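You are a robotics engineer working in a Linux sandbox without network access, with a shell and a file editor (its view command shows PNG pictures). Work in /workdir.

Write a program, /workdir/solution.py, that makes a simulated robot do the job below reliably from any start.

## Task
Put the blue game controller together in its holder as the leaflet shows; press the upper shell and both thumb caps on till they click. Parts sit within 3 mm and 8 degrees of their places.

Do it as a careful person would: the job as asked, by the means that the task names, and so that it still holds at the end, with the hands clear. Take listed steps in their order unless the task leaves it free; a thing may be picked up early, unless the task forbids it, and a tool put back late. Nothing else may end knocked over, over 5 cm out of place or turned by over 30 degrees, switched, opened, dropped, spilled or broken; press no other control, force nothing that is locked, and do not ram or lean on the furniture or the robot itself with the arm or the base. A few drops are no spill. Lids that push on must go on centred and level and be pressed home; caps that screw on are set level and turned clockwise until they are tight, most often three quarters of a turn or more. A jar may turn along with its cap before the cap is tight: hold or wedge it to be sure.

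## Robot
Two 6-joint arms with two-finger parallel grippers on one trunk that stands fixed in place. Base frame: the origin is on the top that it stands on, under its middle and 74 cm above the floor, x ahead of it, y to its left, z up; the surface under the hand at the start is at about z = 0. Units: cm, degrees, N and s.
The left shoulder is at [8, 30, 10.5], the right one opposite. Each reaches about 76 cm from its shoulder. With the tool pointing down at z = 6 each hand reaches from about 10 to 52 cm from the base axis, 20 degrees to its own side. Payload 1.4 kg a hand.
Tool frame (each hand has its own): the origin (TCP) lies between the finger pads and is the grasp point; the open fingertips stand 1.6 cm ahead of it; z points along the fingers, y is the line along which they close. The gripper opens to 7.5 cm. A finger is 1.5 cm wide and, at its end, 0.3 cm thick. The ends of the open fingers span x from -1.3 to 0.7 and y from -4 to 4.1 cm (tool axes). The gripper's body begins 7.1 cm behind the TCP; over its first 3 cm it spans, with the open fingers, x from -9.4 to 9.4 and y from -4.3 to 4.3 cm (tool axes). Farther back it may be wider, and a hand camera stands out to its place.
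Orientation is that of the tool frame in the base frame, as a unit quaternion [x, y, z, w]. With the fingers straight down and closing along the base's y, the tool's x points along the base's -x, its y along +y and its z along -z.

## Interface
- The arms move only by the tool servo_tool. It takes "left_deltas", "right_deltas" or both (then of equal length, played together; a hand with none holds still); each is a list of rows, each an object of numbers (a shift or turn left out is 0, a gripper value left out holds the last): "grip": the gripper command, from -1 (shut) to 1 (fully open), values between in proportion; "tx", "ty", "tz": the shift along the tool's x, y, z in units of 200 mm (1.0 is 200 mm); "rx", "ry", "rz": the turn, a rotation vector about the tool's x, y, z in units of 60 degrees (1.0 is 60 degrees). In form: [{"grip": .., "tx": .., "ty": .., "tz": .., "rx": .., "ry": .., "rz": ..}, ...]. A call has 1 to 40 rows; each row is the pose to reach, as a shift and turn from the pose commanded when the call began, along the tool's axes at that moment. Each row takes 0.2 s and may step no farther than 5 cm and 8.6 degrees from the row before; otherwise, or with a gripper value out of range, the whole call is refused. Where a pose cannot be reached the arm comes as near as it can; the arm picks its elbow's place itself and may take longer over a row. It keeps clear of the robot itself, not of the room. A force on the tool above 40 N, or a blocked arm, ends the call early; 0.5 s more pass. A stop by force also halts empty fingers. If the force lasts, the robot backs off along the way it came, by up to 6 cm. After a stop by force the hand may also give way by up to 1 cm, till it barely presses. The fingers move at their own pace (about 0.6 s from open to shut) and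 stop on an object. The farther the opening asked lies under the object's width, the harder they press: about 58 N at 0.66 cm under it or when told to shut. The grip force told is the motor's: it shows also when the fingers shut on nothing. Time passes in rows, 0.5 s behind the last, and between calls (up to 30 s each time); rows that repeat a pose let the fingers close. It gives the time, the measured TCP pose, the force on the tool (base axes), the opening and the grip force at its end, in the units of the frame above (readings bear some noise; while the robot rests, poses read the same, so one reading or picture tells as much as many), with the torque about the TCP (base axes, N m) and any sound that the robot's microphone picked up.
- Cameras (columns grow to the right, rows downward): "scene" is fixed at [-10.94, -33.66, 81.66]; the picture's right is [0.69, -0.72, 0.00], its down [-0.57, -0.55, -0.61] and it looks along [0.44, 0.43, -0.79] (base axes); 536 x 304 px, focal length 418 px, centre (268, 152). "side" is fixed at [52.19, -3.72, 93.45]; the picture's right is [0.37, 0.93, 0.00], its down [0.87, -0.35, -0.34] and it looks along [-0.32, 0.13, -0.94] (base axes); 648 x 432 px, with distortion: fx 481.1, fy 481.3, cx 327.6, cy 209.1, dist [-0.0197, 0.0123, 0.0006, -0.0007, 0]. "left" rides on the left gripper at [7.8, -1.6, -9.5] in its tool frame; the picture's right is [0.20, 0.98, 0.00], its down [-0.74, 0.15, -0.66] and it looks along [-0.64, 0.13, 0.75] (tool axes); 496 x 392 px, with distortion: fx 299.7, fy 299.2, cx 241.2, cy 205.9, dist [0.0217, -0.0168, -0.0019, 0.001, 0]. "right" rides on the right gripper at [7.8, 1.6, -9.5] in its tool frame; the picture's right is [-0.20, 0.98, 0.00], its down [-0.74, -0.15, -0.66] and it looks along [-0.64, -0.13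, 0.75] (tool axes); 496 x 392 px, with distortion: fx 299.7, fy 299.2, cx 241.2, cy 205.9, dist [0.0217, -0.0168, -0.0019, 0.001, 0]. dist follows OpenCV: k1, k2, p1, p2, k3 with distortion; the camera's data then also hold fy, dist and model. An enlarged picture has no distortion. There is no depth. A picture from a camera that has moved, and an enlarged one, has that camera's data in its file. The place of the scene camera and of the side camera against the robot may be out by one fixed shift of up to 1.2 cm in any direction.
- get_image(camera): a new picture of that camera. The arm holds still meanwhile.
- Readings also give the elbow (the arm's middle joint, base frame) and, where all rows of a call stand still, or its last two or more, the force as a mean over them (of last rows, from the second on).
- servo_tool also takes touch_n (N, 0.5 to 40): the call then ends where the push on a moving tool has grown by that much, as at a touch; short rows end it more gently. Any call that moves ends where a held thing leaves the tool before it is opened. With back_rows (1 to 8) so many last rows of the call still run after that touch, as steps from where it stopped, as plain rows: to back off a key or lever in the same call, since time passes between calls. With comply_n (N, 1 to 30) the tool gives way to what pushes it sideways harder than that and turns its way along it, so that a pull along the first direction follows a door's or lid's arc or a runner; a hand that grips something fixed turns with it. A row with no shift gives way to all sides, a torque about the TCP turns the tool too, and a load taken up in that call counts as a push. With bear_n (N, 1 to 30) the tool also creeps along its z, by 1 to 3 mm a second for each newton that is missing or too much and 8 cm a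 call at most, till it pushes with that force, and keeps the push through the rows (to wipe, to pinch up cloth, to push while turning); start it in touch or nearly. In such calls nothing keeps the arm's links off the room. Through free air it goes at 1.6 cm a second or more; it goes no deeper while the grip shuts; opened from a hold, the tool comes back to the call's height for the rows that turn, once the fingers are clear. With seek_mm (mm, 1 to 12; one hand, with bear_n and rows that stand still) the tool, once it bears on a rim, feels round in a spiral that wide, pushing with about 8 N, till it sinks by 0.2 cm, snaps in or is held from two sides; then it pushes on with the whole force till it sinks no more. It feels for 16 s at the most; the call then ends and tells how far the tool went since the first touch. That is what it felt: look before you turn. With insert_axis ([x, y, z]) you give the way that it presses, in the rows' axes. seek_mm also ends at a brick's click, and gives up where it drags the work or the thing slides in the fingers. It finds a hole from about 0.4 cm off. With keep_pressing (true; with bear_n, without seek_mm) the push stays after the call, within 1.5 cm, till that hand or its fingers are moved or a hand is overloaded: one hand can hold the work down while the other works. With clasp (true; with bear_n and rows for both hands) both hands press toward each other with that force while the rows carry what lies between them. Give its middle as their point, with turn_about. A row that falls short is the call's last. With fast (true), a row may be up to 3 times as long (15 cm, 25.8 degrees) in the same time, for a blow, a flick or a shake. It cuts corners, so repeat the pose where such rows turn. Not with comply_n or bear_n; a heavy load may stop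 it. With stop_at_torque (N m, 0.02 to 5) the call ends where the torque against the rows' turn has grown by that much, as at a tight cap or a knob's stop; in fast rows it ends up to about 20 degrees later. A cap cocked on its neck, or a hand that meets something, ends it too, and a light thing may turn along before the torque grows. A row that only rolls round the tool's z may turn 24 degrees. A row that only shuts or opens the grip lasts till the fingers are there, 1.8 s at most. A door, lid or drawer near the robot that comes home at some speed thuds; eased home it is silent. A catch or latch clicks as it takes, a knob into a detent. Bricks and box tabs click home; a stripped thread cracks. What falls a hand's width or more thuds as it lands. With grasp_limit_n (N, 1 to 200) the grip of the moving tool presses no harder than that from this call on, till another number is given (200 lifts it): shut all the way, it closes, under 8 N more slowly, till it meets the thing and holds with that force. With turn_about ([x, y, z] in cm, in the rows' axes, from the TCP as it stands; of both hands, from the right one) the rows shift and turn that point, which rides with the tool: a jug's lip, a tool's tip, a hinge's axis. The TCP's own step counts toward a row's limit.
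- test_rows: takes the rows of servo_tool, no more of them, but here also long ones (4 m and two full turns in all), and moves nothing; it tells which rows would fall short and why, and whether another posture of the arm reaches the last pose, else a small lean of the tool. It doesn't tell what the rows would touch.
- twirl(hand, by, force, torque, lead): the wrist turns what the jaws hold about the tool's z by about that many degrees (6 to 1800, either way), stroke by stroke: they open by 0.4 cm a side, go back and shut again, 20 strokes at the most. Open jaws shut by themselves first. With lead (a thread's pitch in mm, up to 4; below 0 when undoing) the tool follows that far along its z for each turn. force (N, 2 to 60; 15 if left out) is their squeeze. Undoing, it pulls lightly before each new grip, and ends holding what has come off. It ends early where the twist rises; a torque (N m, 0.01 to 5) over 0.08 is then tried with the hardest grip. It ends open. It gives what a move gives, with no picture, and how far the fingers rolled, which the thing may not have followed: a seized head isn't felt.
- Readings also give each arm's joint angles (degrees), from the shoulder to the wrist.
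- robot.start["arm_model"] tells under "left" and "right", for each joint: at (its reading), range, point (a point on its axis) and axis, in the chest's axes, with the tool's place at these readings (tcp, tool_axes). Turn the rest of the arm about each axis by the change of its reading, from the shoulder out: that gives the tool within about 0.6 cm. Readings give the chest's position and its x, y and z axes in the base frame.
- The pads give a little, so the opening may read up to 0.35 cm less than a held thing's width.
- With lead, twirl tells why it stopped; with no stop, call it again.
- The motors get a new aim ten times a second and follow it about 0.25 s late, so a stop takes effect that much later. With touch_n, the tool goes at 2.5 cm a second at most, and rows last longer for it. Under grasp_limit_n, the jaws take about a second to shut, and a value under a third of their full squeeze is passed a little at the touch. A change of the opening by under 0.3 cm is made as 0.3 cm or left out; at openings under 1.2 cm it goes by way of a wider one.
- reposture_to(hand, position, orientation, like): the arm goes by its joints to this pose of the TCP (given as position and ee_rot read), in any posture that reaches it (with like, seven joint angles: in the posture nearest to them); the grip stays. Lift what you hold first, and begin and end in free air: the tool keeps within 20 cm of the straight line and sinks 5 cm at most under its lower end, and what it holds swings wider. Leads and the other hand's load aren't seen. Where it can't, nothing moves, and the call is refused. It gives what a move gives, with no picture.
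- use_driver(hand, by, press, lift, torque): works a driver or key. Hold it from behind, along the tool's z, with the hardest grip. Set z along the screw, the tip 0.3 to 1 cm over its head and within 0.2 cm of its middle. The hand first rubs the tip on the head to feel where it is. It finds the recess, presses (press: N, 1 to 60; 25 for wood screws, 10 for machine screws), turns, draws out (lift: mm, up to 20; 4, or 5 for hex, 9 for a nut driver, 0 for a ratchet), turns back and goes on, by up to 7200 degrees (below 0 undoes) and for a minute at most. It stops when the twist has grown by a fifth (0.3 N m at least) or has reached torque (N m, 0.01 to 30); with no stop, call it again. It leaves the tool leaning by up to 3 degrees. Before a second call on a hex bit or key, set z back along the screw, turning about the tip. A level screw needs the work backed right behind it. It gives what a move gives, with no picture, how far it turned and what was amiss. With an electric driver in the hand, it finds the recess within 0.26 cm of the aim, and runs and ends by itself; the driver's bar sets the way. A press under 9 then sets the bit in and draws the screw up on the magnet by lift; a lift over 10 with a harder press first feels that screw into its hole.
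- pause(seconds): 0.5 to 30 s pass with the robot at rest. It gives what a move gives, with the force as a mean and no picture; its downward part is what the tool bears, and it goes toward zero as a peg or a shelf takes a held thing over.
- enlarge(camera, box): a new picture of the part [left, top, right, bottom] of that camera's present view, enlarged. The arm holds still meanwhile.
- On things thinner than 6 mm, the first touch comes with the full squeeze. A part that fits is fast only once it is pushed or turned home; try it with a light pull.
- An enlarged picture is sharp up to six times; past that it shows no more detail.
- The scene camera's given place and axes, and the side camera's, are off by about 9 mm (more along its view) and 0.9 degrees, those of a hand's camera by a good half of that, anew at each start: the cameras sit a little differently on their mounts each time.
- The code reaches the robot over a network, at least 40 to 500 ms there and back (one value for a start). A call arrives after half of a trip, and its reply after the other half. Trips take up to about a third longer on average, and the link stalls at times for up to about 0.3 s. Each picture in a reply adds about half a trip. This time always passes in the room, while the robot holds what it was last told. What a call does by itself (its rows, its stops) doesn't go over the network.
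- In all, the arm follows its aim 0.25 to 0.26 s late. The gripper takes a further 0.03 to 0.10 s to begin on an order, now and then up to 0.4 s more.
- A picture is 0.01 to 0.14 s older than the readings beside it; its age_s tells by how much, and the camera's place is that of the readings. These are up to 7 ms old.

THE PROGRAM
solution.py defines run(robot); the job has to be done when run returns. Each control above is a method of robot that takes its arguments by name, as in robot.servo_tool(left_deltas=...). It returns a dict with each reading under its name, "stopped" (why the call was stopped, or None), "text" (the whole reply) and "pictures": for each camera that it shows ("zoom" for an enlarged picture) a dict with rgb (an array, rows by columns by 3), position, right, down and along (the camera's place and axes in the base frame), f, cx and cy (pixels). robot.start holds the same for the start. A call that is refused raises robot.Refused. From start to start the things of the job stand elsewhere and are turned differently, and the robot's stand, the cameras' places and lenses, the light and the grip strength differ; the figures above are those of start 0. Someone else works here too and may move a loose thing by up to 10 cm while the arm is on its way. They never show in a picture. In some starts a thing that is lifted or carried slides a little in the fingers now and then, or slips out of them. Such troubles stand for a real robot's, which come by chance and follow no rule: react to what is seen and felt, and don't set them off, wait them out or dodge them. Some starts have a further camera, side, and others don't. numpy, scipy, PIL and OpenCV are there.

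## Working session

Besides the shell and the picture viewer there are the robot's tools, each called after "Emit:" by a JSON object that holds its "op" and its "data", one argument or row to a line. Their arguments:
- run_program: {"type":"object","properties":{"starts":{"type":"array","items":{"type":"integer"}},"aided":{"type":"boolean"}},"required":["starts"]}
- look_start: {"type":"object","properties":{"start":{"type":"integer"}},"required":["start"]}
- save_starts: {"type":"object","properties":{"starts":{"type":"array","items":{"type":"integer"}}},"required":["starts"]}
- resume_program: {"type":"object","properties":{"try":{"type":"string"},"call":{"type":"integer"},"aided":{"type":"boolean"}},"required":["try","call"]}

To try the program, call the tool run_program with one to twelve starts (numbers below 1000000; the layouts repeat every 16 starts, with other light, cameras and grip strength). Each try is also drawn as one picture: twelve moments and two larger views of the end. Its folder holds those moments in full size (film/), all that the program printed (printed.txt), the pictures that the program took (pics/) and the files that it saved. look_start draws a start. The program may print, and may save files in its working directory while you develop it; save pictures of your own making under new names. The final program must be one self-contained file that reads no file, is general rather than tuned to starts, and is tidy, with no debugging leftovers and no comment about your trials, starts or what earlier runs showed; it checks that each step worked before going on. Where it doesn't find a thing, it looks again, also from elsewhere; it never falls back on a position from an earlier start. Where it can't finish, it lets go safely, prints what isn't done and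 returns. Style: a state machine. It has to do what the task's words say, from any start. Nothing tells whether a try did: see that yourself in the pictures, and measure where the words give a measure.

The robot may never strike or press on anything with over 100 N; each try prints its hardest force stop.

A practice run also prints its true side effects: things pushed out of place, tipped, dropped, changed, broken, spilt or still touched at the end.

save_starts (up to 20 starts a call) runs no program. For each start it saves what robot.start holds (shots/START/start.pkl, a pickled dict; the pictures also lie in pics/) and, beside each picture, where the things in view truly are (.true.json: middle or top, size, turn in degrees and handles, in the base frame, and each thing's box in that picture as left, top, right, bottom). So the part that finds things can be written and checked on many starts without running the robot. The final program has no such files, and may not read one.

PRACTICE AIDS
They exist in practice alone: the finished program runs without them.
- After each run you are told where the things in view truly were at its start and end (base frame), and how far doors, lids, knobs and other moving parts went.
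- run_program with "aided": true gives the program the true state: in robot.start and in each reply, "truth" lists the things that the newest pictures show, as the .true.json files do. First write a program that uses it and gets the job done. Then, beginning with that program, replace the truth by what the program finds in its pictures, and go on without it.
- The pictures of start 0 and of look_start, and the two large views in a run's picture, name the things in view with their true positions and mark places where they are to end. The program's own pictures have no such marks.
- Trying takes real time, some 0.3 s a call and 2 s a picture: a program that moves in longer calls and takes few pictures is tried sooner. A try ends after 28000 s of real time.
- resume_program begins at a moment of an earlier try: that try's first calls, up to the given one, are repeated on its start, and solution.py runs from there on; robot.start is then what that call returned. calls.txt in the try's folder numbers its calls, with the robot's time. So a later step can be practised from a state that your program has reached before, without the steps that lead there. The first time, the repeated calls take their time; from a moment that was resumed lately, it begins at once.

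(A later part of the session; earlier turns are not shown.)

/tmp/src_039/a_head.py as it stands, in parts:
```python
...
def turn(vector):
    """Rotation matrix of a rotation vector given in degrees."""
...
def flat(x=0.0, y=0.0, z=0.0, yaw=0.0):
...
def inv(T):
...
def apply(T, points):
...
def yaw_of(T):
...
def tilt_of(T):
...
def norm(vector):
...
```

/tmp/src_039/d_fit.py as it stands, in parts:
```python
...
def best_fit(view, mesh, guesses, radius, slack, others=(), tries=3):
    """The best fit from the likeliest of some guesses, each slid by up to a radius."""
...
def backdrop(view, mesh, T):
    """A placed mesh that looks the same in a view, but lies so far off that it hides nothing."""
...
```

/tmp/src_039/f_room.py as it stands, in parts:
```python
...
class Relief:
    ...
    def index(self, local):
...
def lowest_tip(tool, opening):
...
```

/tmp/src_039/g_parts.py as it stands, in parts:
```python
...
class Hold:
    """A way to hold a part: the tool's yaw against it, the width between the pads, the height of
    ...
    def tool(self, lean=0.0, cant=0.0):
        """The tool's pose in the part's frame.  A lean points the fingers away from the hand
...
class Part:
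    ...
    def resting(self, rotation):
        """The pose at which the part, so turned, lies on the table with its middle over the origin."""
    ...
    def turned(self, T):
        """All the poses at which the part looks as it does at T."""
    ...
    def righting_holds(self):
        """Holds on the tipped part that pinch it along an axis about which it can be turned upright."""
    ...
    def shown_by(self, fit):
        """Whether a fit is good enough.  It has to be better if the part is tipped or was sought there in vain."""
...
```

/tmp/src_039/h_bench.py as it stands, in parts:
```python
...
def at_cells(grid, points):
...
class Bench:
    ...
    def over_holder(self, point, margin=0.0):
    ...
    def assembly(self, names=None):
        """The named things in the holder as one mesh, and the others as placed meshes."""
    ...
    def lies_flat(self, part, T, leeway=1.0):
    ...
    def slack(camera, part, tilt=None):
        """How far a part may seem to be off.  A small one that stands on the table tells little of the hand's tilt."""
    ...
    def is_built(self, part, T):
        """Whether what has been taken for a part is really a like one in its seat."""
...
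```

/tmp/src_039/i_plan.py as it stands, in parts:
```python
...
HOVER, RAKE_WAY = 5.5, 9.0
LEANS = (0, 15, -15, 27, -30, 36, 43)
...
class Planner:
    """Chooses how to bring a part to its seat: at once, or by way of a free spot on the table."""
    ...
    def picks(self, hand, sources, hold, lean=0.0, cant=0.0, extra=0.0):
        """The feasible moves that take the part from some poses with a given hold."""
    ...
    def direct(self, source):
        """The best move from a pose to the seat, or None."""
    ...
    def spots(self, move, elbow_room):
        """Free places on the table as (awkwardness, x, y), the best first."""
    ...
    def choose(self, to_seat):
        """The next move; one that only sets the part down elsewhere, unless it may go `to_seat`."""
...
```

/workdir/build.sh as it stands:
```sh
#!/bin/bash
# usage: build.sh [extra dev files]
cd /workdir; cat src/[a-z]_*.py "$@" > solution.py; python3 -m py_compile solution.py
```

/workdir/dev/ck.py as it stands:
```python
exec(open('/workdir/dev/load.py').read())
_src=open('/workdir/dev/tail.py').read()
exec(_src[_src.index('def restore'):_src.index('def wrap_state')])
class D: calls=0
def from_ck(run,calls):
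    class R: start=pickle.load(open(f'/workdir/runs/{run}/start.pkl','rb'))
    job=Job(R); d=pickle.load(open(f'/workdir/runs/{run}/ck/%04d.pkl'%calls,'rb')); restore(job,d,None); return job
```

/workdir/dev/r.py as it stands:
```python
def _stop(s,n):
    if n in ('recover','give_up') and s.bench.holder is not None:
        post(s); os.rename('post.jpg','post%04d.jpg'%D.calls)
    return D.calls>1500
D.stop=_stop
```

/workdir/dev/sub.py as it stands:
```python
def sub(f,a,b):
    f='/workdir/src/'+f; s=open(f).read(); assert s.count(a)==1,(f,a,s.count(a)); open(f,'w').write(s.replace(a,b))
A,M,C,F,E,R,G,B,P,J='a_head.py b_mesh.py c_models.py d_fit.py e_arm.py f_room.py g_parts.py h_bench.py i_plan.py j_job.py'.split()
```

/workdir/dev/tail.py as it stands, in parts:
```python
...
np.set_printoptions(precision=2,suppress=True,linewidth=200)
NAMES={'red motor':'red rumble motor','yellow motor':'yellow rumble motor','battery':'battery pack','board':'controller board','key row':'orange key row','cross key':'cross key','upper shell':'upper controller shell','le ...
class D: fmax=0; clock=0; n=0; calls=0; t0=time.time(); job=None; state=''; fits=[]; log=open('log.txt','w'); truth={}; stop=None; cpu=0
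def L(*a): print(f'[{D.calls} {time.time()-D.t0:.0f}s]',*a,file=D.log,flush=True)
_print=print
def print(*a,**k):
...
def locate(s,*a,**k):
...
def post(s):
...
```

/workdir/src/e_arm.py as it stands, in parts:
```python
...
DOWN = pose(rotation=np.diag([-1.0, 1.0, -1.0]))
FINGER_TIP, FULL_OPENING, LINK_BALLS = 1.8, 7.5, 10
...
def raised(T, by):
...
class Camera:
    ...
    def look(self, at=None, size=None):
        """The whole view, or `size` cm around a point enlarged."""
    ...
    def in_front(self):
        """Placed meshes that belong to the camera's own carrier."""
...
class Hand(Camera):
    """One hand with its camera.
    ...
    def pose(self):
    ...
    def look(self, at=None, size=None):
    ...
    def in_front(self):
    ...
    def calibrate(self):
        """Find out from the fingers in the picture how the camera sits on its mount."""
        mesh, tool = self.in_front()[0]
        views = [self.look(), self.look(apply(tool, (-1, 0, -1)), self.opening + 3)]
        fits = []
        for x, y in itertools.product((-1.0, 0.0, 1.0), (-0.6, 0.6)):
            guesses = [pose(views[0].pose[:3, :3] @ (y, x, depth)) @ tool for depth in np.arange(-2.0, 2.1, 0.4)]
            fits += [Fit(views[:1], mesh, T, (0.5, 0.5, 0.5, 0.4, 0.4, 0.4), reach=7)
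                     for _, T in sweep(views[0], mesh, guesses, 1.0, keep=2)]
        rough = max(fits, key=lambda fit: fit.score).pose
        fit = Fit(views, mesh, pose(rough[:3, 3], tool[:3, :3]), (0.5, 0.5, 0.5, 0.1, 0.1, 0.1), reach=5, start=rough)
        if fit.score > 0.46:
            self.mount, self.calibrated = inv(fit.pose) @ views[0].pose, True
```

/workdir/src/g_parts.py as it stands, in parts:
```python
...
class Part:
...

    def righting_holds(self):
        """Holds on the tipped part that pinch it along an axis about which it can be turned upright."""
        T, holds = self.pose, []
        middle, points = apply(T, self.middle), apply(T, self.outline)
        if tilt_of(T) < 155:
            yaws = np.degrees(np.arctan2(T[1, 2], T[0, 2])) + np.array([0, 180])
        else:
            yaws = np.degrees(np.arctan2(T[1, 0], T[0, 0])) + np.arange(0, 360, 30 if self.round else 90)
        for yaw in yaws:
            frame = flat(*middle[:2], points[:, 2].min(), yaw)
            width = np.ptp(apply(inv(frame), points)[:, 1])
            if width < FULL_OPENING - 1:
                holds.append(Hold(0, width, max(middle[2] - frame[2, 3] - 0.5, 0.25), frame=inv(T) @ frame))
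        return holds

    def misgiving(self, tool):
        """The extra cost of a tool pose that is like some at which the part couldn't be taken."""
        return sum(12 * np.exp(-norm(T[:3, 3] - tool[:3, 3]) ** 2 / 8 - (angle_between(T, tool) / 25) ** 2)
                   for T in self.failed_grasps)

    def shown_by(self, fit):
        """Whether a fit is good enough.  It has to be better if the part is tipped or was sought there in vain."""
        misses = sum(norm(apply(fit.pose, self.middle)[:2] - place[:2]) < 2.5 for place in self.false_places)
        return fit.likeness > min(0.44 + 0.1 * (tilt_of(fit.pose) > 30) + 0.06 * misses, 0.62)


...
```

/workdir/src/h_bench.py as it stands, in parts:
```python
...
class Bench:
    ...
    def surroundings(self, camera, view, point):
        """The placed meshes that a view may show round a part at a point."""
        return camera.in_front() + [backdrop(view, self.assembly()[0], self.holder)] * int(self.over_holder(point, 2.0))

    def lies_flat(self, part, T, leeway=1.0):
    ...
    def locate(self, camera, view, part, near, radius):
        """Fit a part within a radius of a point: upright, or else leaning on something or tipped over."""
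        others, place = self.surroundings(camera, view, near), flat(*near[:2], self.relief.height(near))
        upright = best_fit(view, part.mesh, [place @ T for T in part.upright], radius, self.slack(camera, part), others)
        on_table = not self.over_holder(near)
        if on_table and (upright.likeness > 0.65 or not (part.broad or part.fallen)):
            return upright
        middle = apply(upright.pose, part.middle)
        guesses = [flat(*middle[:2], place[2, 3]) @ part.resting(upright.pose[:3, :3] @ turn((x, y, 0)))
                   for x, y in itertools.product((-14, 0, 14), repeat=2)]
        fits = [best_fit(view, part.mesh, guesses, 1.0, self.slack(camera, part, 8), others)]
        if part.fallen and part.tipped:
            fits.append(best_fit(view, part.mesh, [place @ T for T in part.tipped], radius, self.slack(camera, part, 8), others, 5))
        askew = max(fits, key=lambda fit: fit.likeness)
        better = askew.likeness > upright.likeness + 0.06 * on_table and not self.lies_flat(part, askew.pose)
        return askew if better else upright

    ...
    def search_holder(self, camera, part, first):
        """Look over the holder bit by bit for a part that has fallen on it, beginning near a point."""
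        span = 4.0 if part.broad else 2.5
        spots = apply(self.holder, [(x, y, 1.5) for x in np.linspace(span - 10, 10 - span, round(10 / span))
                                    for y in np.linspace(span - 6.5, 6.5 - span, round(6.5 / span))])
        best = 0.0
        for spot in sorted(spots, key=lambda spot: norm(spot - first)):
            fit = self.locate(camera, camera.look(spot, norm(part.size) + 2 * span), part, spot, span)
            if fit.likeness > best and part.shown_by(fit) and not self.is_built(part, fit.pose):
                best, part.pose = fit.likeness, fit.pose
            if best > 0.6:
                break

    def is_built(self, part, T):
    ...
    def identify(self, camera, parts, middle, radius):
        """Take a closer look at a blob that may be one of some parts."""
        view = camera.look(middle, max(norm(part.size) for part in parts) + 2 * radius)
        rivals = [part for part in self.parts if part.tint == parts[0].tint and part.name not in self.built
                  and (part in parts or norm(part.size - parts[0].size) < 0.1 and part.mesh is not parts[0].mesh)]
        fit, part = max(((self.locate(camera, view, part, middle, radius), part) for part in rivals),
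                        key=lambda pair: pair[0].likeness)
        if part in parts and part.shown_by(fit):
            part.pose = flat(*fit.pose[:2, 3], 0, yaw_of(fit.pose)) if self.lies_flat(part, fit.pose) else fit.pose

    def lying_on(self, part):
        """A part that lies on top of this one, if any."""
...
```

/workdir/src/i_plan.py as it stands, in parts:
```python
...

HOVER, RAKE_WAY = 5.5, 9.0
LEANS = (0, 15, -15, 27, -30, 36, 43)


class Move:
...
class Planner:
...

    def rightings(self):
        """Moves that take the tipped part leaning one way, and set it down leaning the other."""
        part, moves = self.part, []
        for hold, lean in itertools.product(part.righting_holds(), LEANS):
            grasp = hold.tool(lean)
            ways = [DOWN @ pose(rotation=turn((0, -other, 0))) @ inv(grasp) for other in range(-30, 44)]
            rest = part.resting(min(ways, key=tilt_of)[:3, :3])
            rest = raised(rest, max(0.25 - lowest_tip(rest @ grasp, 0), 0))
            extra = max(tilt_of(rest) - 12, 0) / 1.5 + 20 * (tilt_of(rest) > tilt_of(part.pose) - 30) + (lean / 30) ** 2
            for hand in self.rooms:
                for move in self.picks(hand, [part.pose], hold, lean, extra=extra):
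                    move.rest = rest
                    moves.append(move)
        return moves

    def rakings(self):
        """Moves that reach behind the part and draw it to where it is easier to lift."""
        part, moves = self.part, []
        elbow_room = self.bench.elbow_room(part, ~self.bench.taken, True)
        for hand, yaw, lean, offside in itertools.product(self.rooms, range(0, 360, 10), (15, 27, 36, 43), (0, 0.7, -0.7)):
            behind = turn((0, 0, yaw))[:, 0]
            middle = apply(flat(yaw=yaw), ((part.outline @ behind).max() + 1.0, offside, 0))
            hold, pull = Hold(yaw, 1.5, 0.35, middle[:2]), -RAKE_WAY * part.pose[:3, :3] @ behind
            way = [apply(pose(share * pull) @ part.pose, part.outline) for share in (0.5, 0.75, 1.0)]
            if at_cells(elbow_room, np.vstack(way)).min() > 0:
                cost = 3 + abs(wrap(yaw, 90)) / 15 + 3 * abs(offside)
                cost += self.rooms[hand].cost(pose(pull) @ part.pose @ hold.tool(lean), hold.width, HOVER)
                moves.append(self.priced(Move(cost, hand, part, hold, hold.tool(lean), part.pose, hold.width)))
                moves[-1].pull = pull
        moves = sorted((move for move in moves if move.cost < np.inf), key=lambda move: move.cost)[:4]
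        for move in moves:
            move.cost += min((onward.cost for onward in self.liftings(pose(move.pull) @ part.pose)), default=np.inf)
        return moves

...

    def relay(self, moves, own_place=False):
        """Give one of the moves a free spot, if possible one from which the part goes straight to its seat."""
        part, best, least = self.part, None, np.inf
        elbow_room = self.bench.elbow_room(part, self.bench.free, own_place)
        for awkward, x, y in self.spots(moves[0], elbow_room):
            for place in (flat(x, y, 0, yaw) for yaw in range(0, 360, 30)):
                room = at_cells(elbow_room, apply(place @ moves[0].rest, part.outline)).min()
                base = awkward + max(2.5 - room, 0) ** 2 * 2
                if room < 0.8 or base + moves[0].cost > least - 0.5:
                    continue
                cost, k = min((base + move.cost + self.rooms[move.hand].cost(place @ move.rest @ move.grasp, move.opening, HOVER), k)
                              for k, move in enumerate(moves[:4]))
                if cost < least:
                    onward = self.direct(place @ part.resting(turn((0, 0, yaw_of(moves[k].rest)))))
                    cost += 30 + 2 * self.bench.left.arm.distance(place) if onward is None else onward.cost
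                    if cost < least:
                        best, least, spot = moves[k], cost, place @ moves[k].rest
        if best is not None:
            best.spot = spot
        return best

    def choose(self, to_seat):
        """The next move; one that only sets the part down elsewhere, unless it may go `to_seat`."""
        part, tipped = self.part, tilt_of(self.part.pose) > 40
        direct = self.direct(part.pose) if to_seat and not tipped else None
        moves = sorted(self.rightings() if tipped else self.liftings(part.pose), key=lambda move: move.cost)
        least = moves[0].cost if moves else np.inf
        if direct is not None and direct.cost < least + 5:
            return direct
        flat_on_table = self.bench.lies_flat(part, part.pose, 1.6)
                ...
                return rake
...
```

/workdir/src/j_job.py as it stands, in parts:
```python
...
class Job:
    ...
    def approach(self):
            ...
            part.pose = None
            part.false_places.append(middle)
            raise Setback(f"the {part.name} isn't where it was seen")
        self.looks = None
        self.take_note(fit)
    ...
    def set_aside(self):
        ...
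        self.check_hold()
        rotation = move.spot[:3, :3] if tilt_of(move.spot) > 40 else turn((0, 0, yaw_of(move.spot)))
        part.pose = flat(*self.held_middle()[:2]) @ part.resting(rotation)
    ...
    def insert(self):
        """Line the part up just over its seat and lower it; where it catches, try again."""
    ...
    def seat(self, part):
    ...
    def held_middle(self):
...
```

View /tmp/m.png

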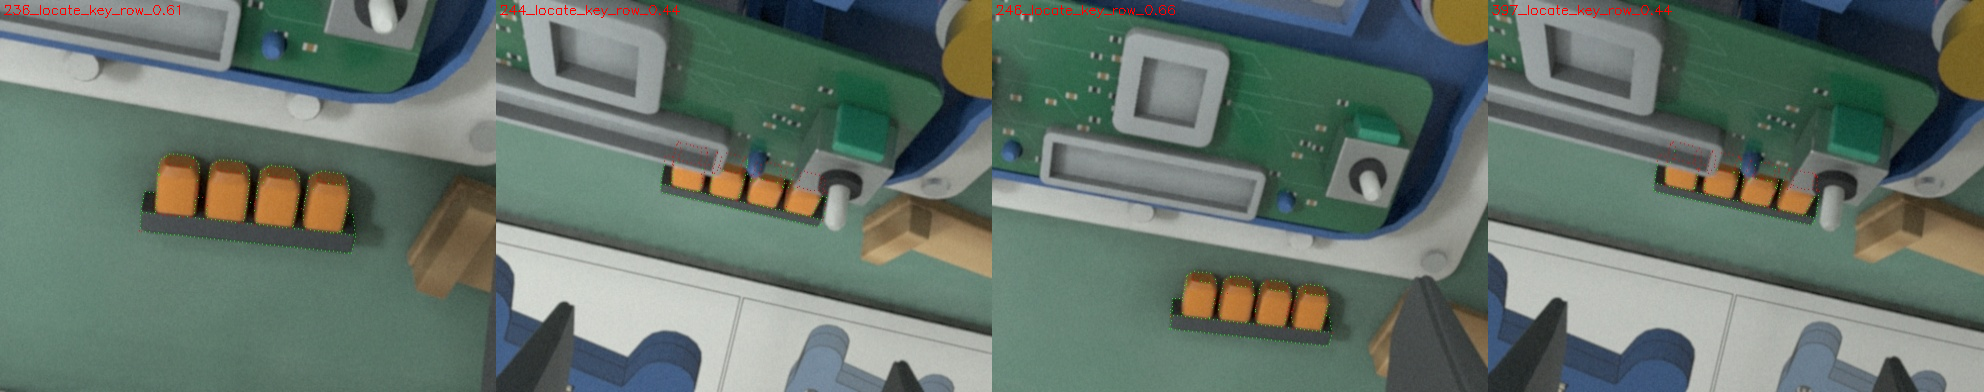

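```bash
cd /workdir && awk '/DROP left thumb/{f=1} f' runs/043_start62/log.txt | grep "locate\|PRINT\|move \|come_down left.*score\|fit_held\|  truth" | sed 's/ moved.*\]//; s/  */ /g; s/np.float64//; s/left thumb cap//g' | cut -c1-135 | head -34; echo; awk '/DROP yellow/{f=1} f' runs/043_start59/log.txt | grep "locate\|PRINT\|move \|  truth" | sed 's/ moved.*\]//; s/  */ /g; s/np.float64//' | cut -c1-135 | head -20
```

```text
[518 982s] PRINT : the held thing left the tool
[525 986s] PRINT : slipped out of the fingers
[531 1030s] #225 locate  score 0.22 n 131 at [ 27.81 -32.37 0.3 ] yaw 28.2 tilt 49.4 left
[532 1051s] #226 locate  score 0.26 n 125 at [ 26.98 -19.83 -0.09] yaw 0.0 tilt 0.0 left
[533 1066s] #227 locate  score 0.33 n 115 at [ 26.78 -30.57 -0.34] yaw -1.0 tilt 22.7 left
[534 1083s] #228 locate  score 0.32 n 78 at [ 28.12 -24.34 1.03] yaw -72.4 tilt 94.3 left
[535 1098s] #229 locate  score 0.35 n 79 at [ 34.3 -30.85 1.05] yaw -131.4 tilt 89.7 left
[536 1111s] #230 locate  score 0.30 n 92 at [ 34.83 -36.2 0.58] yaw -171.4 tilt 66.6 left
[537 1127s] #231 locate  score 0.25 n 121 at [48.18 4.43 0.16] yaw 0.1 tilt 18.9 left
[538 1146s] #232 locate  score 0.23 n 123 at [48.3 4.39 0.07] yaw 0.0 tilt 18.3 left
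[539 1161s] #233 locate  score 0.25 n 93 at [ 46.06 -20.9 -0.03] yaw -0.0 tilt 0.0 left
[540 1174s] #234 locate  score 0.16 n 92 at [52.71 3.64 -0. ] yaw 0.0 tilt 0.0 left
[544 1216s] #238 locate  score 0.21 n 109 at [ 26.76 -35.37 0.34] yaw -8.0 tilt 29.1 left
[545 1234s] #239 locate  score 0.32 n 136 at [ 26.72 -28.61 0.53] yaw -0.2 tilt 11.3 left
[546 1258s] #240 locate  score 0.26 n 161 at [ 26.67 -19.57 -0.07] yaw 0.0 tilt 0.0 left
[547 1274s] #241 locate  score 0.27 n 151 at [ 26.89 -24.14 0.2 ] yaw 0.0 tilt 0.0 left
[548 1295s] #242 locate  score 0.30 n 92 at [ 34.02 -26.01 0.76] yaw -129.7 tilt 86.5 left
[549 1312s] #243 locate  score 0.25 n 121 at [ 32.86 -29.49 -0.11] yaw 0.0 tilt 0.0 left
[550 1321s] #244 locate  score 0.25 n 122 at [ 33.12 -29.65 -0.07] yaw 0.0 tilt 0.0 left
[551 1332s] #245 locate  score 0.21 n 104 at [ 45.83 -21.01 -0.02] yaw -0.0 tilt 0.0 left
[553 1348s] #249 locate  score 0.22 n 40 at [-1.08 20.61 0.52] yaw 101.1 tilt 70.5 scene
[554 1361s] #250 locate  score 0.24 n 83 at [ 37.65 -21.23 0.41] yaw -109.5 tilt 42.7 scene
[556 1376s] #253 locate  score 0.23 n 85 at [ -3.64 -20.84 1.02] yaw 1.2 tilt 90.9 side
[557 1385s] #254 locate  score 0.30 n 127 at [ 21.08 -21.72 1.03] yaw 167.8 tilt 87.0 side
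[558 1394s] #255 locate  score 0.28 n 101 at [25.62 -9.94 0.14] yaw 0.4 tilt 24.6 side
[559 1404s] #256 locate  score 0.21 n 106 at [ 25.62 -15.62 0.38] yaw -79.3 tilt 38.7 side
[560 1418s] #257 locate  score 0.22 n 124 at [29.95 -8.09 0.44] yaw -167.0 tilt 61.8 side
[561 1434s] #258 locate  score 0.77 n 67 at [30.52 22.67 0.26] yaw -49.5 tilt 85.0 side
[561 1434s] PRINT : no way to fetch the 
[571 1465s] #261 locate  score 0.69 n 131 at [31.2 21.71 1.04] yaw -70.0 tilt 102.1 left
[571 1469s] move left  cost 42.7 (0, (2.01), [0.0, 0.0]) open 3.6 tool yaw 20 tilt 43 from [31.2 21.71 1.04] tilt 102 spot (array([24.7
[574 1479s] #263 locate  score 0.61 n 93 at [31.69 22.41 0.7 ] yaw -65.8 tilt 89.6 left
[575 1485s] move left  cost 42.3 (0, (2.01), [0.0, 0.0]) open 3.6 tool yaw 24 tilt 43 from [31.44 22.09 0.7 ] tilt 90 spot (array([24.8
[578 1486s] #265 come_down  score 0.51 n 197 at [31.29 22.06 0.67] yaw -65.4 tilt 89.0 

[131 347s] PRINT yellow motor: the held thing left the tool
[138 351s] PRINT yellow motor: slipped out of the fingers
[141 357s] #90 locate yellow motor score 0.19 n 84 at [39.48 64.16 0.82] yaw -178.7 tilt 89.5 left
[145 373s] #93 locate yellow motor score 0.42 n 192 at [36.36 48.49 1.42] yaw 68.6 tilt 89.1 left
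[146 380s] #94 locate yellow motor score 0.14 n 209 at [38.83 43.38 1.95] yaw 116.2 tilt 92.4 left
[147 390s] #95 locate yellow motor score 0.62 n 200 at [37.95 47.97 1.48] yaw -109.9 tilt 90.6 left
[147 391s] move left yellow motor cost 13.5 (0, (1.99), [0.0, 0.0]) open 3.6 tool yaw -20 tilt 43 from [37.95 47.97 1.48] tilt 91 spot 
[151 403s] #96 locate yellow motor score 0.37 n 141 at [37.54 48.29 1.59] yaw 69.5 tilt 89.9 left
[151 403s] PRINT yellow motor: the yellow motor isn't where it was seen
[161 423s] #98 locate yellow motor score 0.27 n 287 at [36.92 48.36 0.99] yaw -0.1 tilt 14.5 left
[162 435s] #99 locate yellow motor score 0.14 n 201 at [39.94 46.68 2.39] yaw 63.4 tilt 92.1 left
[163 448s] #100 locate yellow motor score 0.60 n 208 at [37.96 47.86 1.45] yaw -109.4 tilt 90.8 left
[164 457s] #101 locate yellow motor score 0.50 n 217 at [35.93 48.37 2.34] yaw 70.3 tilt 95.8 left
[165 467s] #102 locate yellow motor score 0.22 n 139 at [34.25 47.89 1.26] yaw -15.7 tilt 106.9 left
[166 476s] #103 locate yellow motor score 0.25 n 177 at [33.92 36.89 1.93] yaw -1.0 tilt 24.4 left
[167 486s] #104 locate yellow motor score 0.19 n 182 at [40.07 36.11 1.95] yaw 58.2 tilt 83.7 left
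[168 488s] #105 locate yellow motor score 0.00 n 0 at [32.59 49.42 0.6 ] yaw 0.0 tilt 0.0 left
[169 500s] #106 locate yellow motor score 0.31 n 179 at [33.64 37.24 3.33] yaw 65.7 tilt 175.6 left
[170 508s] #107 locate yellow motor score 0.22 n 211 at [33.72 34.87 2.02] yaw -3.4 tilt 85.0 left
[171 516s] #108 locate yellow motor score 0.21 n 192 at [39.78 35.34 1.46] yaw 36.8 tilt 86.1 left
```

```bash
cd /workdir && cp -r src /tmp/src_043 && python3 - <<'E'
import sys; sys.path.insert(0,'dev')
from sub import *
s=open('src/'+G).read()
a=s.index('    def righting_holds(self):'); b=s.index('    def misgiving')
s=s[:a]+'''    def tipped_holds(self, T, endwise=False):
        """Holds on the part as it lies tipped at T.  They pinch it along an axis about which it can be
        turned upright, or `endwise` by its top and its underside."""
        middle, points, holds = apply(T, self.middle), apply(T, self.outline), []
        if endwise:
            yaws = np.degrees(np.arctan2(T[1, 2], T[0, 2])) + np.array([90, 270]) if abs(tilt_of(T) - 90) < 15 else []
        elif tilt_of(T) < 155:
            yaws = np.degrees(np.arctan2(T[1, 2], T[0, 2])) + np.array([0, 180])
        else:
            yaws = np.degrees(np.arctan2(T[1, 0], T[0, 0])) + np.arange(0, 360, 30 if self.round else 90)
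        for yaw in yaws:
            frame = flat(*middle[:2], points[:, 2].min(), yaw)
            width = np.ptp(apply(inv(frame), points)[:, 1])
            if width < FULL_OPENING - 1:
                holds.append(Hold(0, width, max(middle[2] - frame[2, 3] - 0.5, 0.25), frame=inv(T) @ frame))
        return holds

'''+s[b:]
open('src/'+G,'w').write(s)
sub(G,'''        """Whether a fit is good enough.  It has to be better if the part is tipped or was sought there in vain."""
        misses = sum(norm(apply(fit.pose, self.middle)[:2] - place[:2]) < 2.5 for place in self.false_places)
        return fit.likeness > min(0.44 + 0.1 * (tilt_of(fit.pose) > 30) + 0.06 * misses, 0.62)
''','''        """Whether a fit is good enough.  It has to be better if it is the first to show the part so
        tipped, or if the part was sought there in vain."""
        middle = apply(fit.pose, self.middle)
        misses = sum(norm(middle[:2] - place[:2]) < 2.5 for place in self.false_places)
        known = (self.pose is not None and norm((apply(self.pose, self.middle) - middle)[:2]) < 1.5
                 and self.pose[:3, 2] @ fit.pose[:3, 2] > 0.93)
        return fit.likeness > min(0.44 + (not known) * (0.1 * (tilt_of(fit.pose) > 30) + 0.06 * misses), 0.62)
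''')
s=open('src/'+P).read()
a=s.index('    def rightings(self):'); b=s.index('    def rakings')
s=s[:a]+'''    def tipped_picks(self, source, hold, lean, rotation, extra):
        """Moves of either hand that take the tipped part and set it down so turned."""
        rest = self.part.resting(rotation)
        moves = [move for hand in self.rooms for move in self.picks(hand, [source], hold, lean, extra=extra)]
        for move in moves:
            move.rest = raised(rest, max(0.25 - lowest_tip(rest @ move.grasp, 0), 0))
        return moves

    def rightings(self, source):
        """Moves that take the tipped part leaning one way, and set it down leaning the other."""
        moves, aim = [], max(tilt_of(source) - 86, 12)
        for hold, lean in itertools.product(self.part.tipped_holds(source), LEANS):
            ways = [DOWN @ pose(rotation=turn((0, -other, 0))) @ inv(hold.tool(lean)) for other in range(-30, 44, 2)]
            way = min(ways, key=tilt_of)
            if tilt_of(way) < tilt_of(source) - 30:
                moves += self.tipped_picks(source, hold, lean, way[:3, :3], max(tilt_of(way) - aim, 0) / 1.5 + (lean / 30) ** 2)
        return moves

    def tipped_moves(self):
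        """Moves that right the part or, where there is little room for that, bring it into the open as it lies."""
        part, source = self.part, self.part.pose
        holds = part.tipped_holds(source) + part.tipped_holds(source, endwise=True)
        moves = [move for hold, lean in itertools.product(holds, LEANS)
                 for move in self.tipped_picks(source, hold, lean, source[:3, :3], 9 + (lean / 18) ** 2)]
        return moves if self.bench.over_holder(apply(source, part.middle), 1.0) else moves + self.rightings(source)

'''+s[b:]
open('src/'+P,'w').write(s)
sub(P,'''                    onward = self.direct(place @ part.resting(turn((0, 0, yaw_of(moves[k].rest)))))
''','''                    onward = self.onward(place @ moves[k].rest)
''')
sub(P,'''    def relay(self, moves, own_place=False):
        """Give one of the moves a free spot, if possible one from which the part goes straight to its seat."""
''','''    def onward(self, spot):
        """The best move that takes the part further once it has been set down at a spot, or None."""
        if tilt_of(spot) > TIPPED:
            return min(self.rightings(spot), key=lambda move: move.cost, default=None)
        return self.direct(flat(*apply(spot, self.part.middle)[:2], 0, yaw_of(spot)) @ self.part.upright[0])

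    def relay(self, moves, own_place=False):
        """Give one of the moves a free spot, if possible one from which the part is easily taken further."""
''')
sub(P,'''                room = at_cells(elbow_room, apply(place @ moves[0].rest, part.outline)).min()
                base = awkward + max(2.5 - room, 0) ** 2 * 2
                if room < 0.8 or base + moves[0].cost > least - 0.5:
''','''                room = at_cells(elbow_room, apply(place @ moves[0].rest, part.outline)).min()
                base = awkward + max(2.5 - room, 0) ** 2 * 2
                if room < 0.8 or base + moves[0].cost > least - (3.5 if tilt_of(moves[0].rest) > TIPPED else 0.5):
''')
sub(P,'HOVER, RAKE_WAY = 5.5, 9.0','HOVER, RAKE_WAY, TIPPED = 5.5, 9.0, 40')
sub(P,'tilt_of(self.part.pose) > 40','tilt_of(self.part.pose) > TIPPED')
sub(P,'self.rightings() if tipped','self.tipped_moves() if tipped')
sub(J,'tilt_of(move.spot) > 40','tilt_of(move.spot) > TIPPED')
# looking
sub(B,'''        return camera.in_front() + [backdrop(view, self.assembly()[0], self.holder)] * int(self.over_holder(point, 2.0))
''','''        holder = self.assembly()[0], self.holder
        if self.over_holder(point, 0.5):
            return camera.in_front() + [backdrop(view, *holder)]
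        return camera.in_front() + [holder] * int(self.over_holder(point, 5.0))
''')
sub(B,'''        askew = max(fits, key=lambda fit: fit.likeness)
''','''        if part.pose is not None and not self.lies_flat(part, part.pose):
            fits.append(best_fit(view, part.mesh, [part.pose], radius / 2, self.slack(camera, part, 8), others))
        askew = max(fits, key=lambda fit: fit.likeness)
''')
sub(B,'''        best = 0.0
        for spot in sorted(spots, key=lambda spot: norm(spot - first)):
            fit = self.locate(camera, camera.look(spot, norm(part.size) + 2 * span), part, spot, span)
            if fit.likeness > best and part.shown_by(fit) and not self.is_built(part, fit.pose):
                best, part.pose = fit.likeness, fit.pose
            if best > 0.6:
                break
''','''        fits = []
        for spot in sorted(spots, key=lambda spot: norm(spot - first)):
            fit = self.locate(camera, camera.look(spot, norm(part.size) + 2 * span), part, spot, span)
            if part.shown_by(fit) and not self.is_built(part, fit.pose):
                fits.append(fit)
                if fit.likeness > 0.62:
                    break
        if fits:
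            self.found(part, max(fits, key=lambda fit: fit.likeness).pose)

    def found(self, part, T):
        """Note where a part lies.  Seen from afar, it may seem to float or to be sunk in the table."""
        low = apply(T, part.outline)[:, 2].min()
        part.pose = flat(*T[:2, 3], 0, yaw_of(T)) if self.lies_flat(part, T) else raised(T, max(-low, 0.0))
''')
sub(B,'''            part.pose = flat(*fit.pose[:2, 3], 0, yaw_of(fit.pose)) if self.lies_flat(part, fit.pose) else fit.pose

    def lying_on''','''            self.found(part, fit.pose)

    def lying_on''')
sub(J,'''            part.false_places.append(middle)
''','''            part.false_places.append(middle)
            part.failed_grasps += [self.move.source @ self.move.grasp] * part.fallen
''')
E
./build.sh dev/tail.py dev/r.py; ls runs/043_start51/ck | awk '$1>"0535"' | head -5; ls runs/043_start58/ck | awk '$1>"0290"' | head -5;  ls runs/043_start59/ck | awk '$1>"0137"' | head -4; ls runs/043_start62/ck | awk '$1>"0560"' | head -5
```

```text
0536.pkl
0539.pkl
0554.pkl
0557.pkl
0563.pkl
0294.pkl
0312.pkl
0318.pkl
0324.pkl
0331.pkl
0138.pkl
0147.pkl
0151.pkl
0157.pkl
0561.pkl
0567.pkl
0571.pkl
0576.pkl
0586.pkl
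```

```bash
cd /workdir && cat > dev/t20.py <<'E'
exec(open('/workdir/dev/ck.py').read())
for run,c in (('043_start51',554),('043_start58',312),('043_start59',147),('043_start62',571)):
    job=from_ck(run,c); p=job.part; b=job.bench; t0=time.time(); m=Planner(b,p).choose(False); t=m.source@m.grasp
    print(run,m.hand.name,p.name,f'cost {m.cost:.1f}',round(m.hold.width,2),'open %.1f'%m.opening,'tool yaw %.0f tilt %.0f'%(yaw_of(t@inv(DOWN)),180-tilt_of(t)),'tips %.2f'%lowest_tip(t,m.opening),'spot',m.spot[:3,3],round(tilt_of(m.spot)),'%.1fs'%(time.time()-t0))
    p.pose=m.spot; t0=time.time(); m=Planner(b,p).choose(False); t=m.source@m.grasp
    print('   then',m.hand.name,f'cost {m.cost:.1f}',round(m.hold.width,2),'tool yaw %.0f tilt %.0f'%(yaw_of(t@inv(DOWN)),180-tilt_of(t)),'spot',m.spot[:3,3],round(tilt_of(m.spot)),'%.1fs'%(time.time()-t0))
job=from_ck('043_start62',571); b=job.bench; rng=np.random.default_rng(0)
for p in b.parts[:6]+b.parts[7:8]:
    for tilt in sorted({round(tilt_of(T)) for T in p.tipped}):
        out=[]
        for k in range(3):
            Ts=[T for T in p.tipped if round(tilt_of(T))==tilt]; p.pose=flat(rng.uniform(18,26),rng.uniform(-5,8))@Ts[rng.integers(len(Ts))]; seq=[tilt]; t0=time.time()
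            for _ in range(5):
                m=Planner(b,p).choose(False)
                if m is None: seq.append(None); break
                seq.append((m.hand.name[0],round(m.cost),round(tilt_of(m.spot)))); p.pose=m.spot
                if tilt_of(m.spot)<=40: break
            out.append(seq+['%.0fs'%(time.time()-t0)])
        print(p.name,*out); p.pose=None
E
timeout 570 python3 dev/t20.py
```

```text
(no output)
```

```bash
cd /workdir && uptime; ps aux --sort=-%cpu | head -4 | cut -c1-150; sed -i 's/^exec(open(.\/workdir\/dev\/ck.py.).read())/&\nimport faulthandler; faulthandler.dump_traceback_later(100,exit=True)/' dev/t20.py; timeout 200 python3 -u dev/t20.py 2>&1 | cut -c1-200
```

```text
 08:19:52 up  7:56,  0 users,  load average: 0.92, 0.91, 1.28
USER       PID %CPU %MEM    VSZ   RSS TTY      STAT START   TIME COMMAND
root         1  0.5  0.3  67160 14268 ?        S<Ll 00:23   2:41 /process_api --firecracker-init --addr 0.0.0.0:2024 --max-ws-buffer-size 32768 --bloc
root       443  0.4  0.0      0     0 ?        I    00:23   2:13 [kdamond.0]
043_start51 left key row cost 15.3 1.74 open 2.6 tool yaw -87 tilt 0 tips 0.14 spot [34.96 38.35  0.52] 93 39.1s
   then left cost 7.8 5.01 tool yaw -87 tilt 30 spot [34.69 45.    0.23] 21 0.4s
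043_start58 left cross key cost 17.9 2.51 open 4.1 tool yaw 68 tilt 15 tips 2.50 spot [24.34  9.49  1.36] 102 44.7s
Timeout (0:01:40)!
Thread 0x00007f5df4d06780 (most recent call first):
  File "/workdir/src/a_head.py", line 56 in tilt_of
  File "/workdir/src/i_plan.py", line 91 in rightings
  File "/workdir/src/i_plan.py", line 136 in onward
  File "/workdir/src/i_plan.py", line 152 in relay
  File "/workdir/src/i_plan.py", line 173 in choose
  File "/workdir/dev/t20.py", line 6 in <module>
```

```bash
cd /workdir && python3 - <<'E'
import sys; sys.path.insert(0,'dev')
from sub import *
sub(P,"max(tilt_of(source) - 86, 12)","max(tilt_of(source) - 72, 12)")
sub(P,"""            ways = [DOWN @ pose(rotation=turn((0, -other, 0))) @ inv(hold.tool(lean)) for other in range(-30, 44, 2)]
            way = min(ways, key=tilt_of)
            if tilt_of(way) < tilt_of(source) - 30:
""","""            held = inv(hold.tool(lean))
            way = min((T @ held for T in SETTING_DOWN), key=lambda T: -T[2, 2])
            if tilt_of(way) < tilt_of(source) - 30:
""")
sub(P,"LEANS = (0, 15, -15, 27, -30, 36, 43)\n","LEANS = (0, 15, -15, 27, -30, 36, 43)\nSETTING_DOWN = [DOWN @ pose(rotation=turn((0, -lean, 0))) for lean in range(min(LEANS), max(LEANS) + 1)]\n")
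sub(P,"        for awkward, x, y in self.spots(moves[0], elbow_room):\n","        for count, (awkward, x, y) in enumerate(self.spots(moves[0], elbow_room)):\n")
sub(P,"least - (3.5 if tilt_of(moves[0].rest) > TIPPED else 0.5):","least - 0.5 - 0.3 * count:")
E
sed -i 's/dump_traceback_later(100/dump_traceback_later(500/' dev/t20.py; timeout 550 python3 -u dev/t20.py 2>&1 | cut -c1-260
```

```text
043_start51 left key row cost 15.3 1.74 open 2.6 tool yaw -87 tilt 0 tips 0.14 spot [34.96 38.35  0.52] 93 1.9s
   then left cost 1.7 5.01 tool yaw -87 tilt 30 spot [34.71 45.    0.23] 20 0.3s
043_start58 left cross key cost 17.9 2.51 open 4.1 tool yaw 68 tilt 15 tips 2.50 spot [24.34  9.49  1.36] 102 3.4s
   then left cost 1.4 2.51 tool yaw 38 tilt 30 spot [25.    2.91  0.47] 29 0.6s
043_start59 left yellow motor cost 16.5 1.99 open 3.6 tool yaw -20 tilt 0 tips 0.97 spot [28.38 55.74  1.01] 91 1.6s
   then left cost 2.1 1.99 tool yaw 40 tilt 43 spot [20.3  54.83  0.3 ] 18 0.6s
043_start62 left left thumb cap cost 38.0 2.01 open 3.6 tool yaw 20 tilt 0 tips 0.36 spot [35.82 32.36  1.31] 102 2.7s
   then left cost 2.1 2.01 tool yaw -10 tilt 43 spot [32.71 39.64  0.28] 29 0.5s
red motor [90, ('l', 4, 17), '1s'] [90, ('r', 2, 17), '1s'] [90, ('r', 2, 17), '1s']
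red motor [180, ('r', 2, 107), ('l', 2, 34), '4s'] [180, ('r', 2, 107), ('l', 2, 34), '4s'] [180, ('r', 2, 107), ('l', 2, 34), '4s']
yellow motor [90, ('r', 9, 90), ('l', 2, 17), '4s'] [90, ('r', 3, 17), '1s'] [90, ('l', 9, 90), ('l', 2, 17), '4s']
yellow motor [180, ('r', 2, 107), ('l', 2, 34), '3s'] [180, ('r', 2, 107), ('l', 2, 34), '4s'] [180, ('r', 2, 107), ('l', 2, 34), '4s']
battery [90, ('r', 2, 17), '1s'] [90, ('l', 2, 17), '1s'] [90, ('l', 9, 90), ('l', 2, 17), '3s']
battery [180, ('l', 2, 107), ('l', 2, 34), '2s'] [180, ('r', 2, 107), ('l', 2, 34), '4s'] [180, ('r', 2, 107), ('l', 2, 34), '3s']
key row [90, ('l', 9, 90), ('l', 1, 17), '3s'] [90, ('l', 9, 90), ('l', 2, 17), '4s'] [90, ('l', 3, 17), '1s']
cross key [98, ('l', 8, 32), '3s'] [98, ('l', 6, 32), '1s'] [98, ('l', 2, 25), '0s']
cross key [180, ('r', 2, 107), ('l', 2, 34), '4s'] [180, ('r', 2, 107), ('l', 2, 34), '3s'] [180, ('r', 2, 107), ('l', 2, 34), '4s']
left thumb cap [40, ('r', 0, 0), '0s'] [40, ('l', 0, 0), '0s'] [40, ('l', 0, 0), '0s']
left thumb cap [68, ('r', 1, 10), '0s'] [68, ('l', 1, 11), '1s'] [68, ('l', 1, 10), '0s']
left thumb cap [90, ('l', 3, 17), '1s'] [90, ('r', 2, 17), '1s'] [90, ('l', 3, 17), '1s']
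left thumb cap [180, ('r', 2, 107), ('l', 2, 34), '3s'] [180, ('r', 2, 107), ('l', 2, 34), '4s'] [180, ('r', 2, 107), ('l', 2, 34), '4s']
```

```bash
cd /workdir && cat > dev/drop2.py <<'E'
# ======== dev only: let each small part fall once, to practise the recovery; quiet
import zlib
class Drop: rng=None; done=set(); p=0.55
_play=Hand.play
def play(s,poses,opening=None,gain=1.0,**o):
    job=D.job
    if Drop.rng is None:
        st=job.link.start; Drop.rng=np.random.default_rng(zlib.crc32(st['pictures']['scene']['rgb'].tobytes())+D.calls)
    who=sys._getframe(1).f_code.co_name; up=sys._getframe(2).f_code.co_name
    carrying=who=='travel' and up in ('carry','set_aside')
    if job.grip is not None and carrying and job.move.part.name not in Drop.done and job.move.part.name not in ('board','upper shell'):
      Drop.done.add(job.move.part.name)
      if Drop.rng.random()<(0.9 if job.move.part.soft else Drop.p):
        n=int(len(poses)*Drop.rng.random()**1.7)+1
        _play(s,poses[:n],opening,gain,**o); w=s.opening
        L('  DROP',job.move.part.name,'at',job.held_middle(),'holder frame',apply(inv(job.bench.holder),job.held_middle()))
        _play(s,[poses[n-1]]*3,min(w+1.0,7.5),0.0); _play(s,[poses[n-1]]*3,0,0.0)
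        return 'the held thing left the tool'
    return _play(s,poses,opening,gain,**o)
Hand.play=play
def print(*a,**k):
    if 'file' in k: return _print(*a,**k)
    L('PRINT',*a)
    if str(a[0]).startswith(('not done','the controller')): _print(*a)
def _stop(s,n):
    if n in ('recover','give_up') and s.bench.holder is not None and s.part.setbacks<8:
        post(s); os.rename('post.jpg','post%04d.jpg'%D.calls)
    return D.calls>2000 or s.part.setbacks>12
D.stop=_stop
E
./build.sh dev/tail.py dev/drop2.py; cp -r src /tmp/src_044
```

```text
(no output)
```

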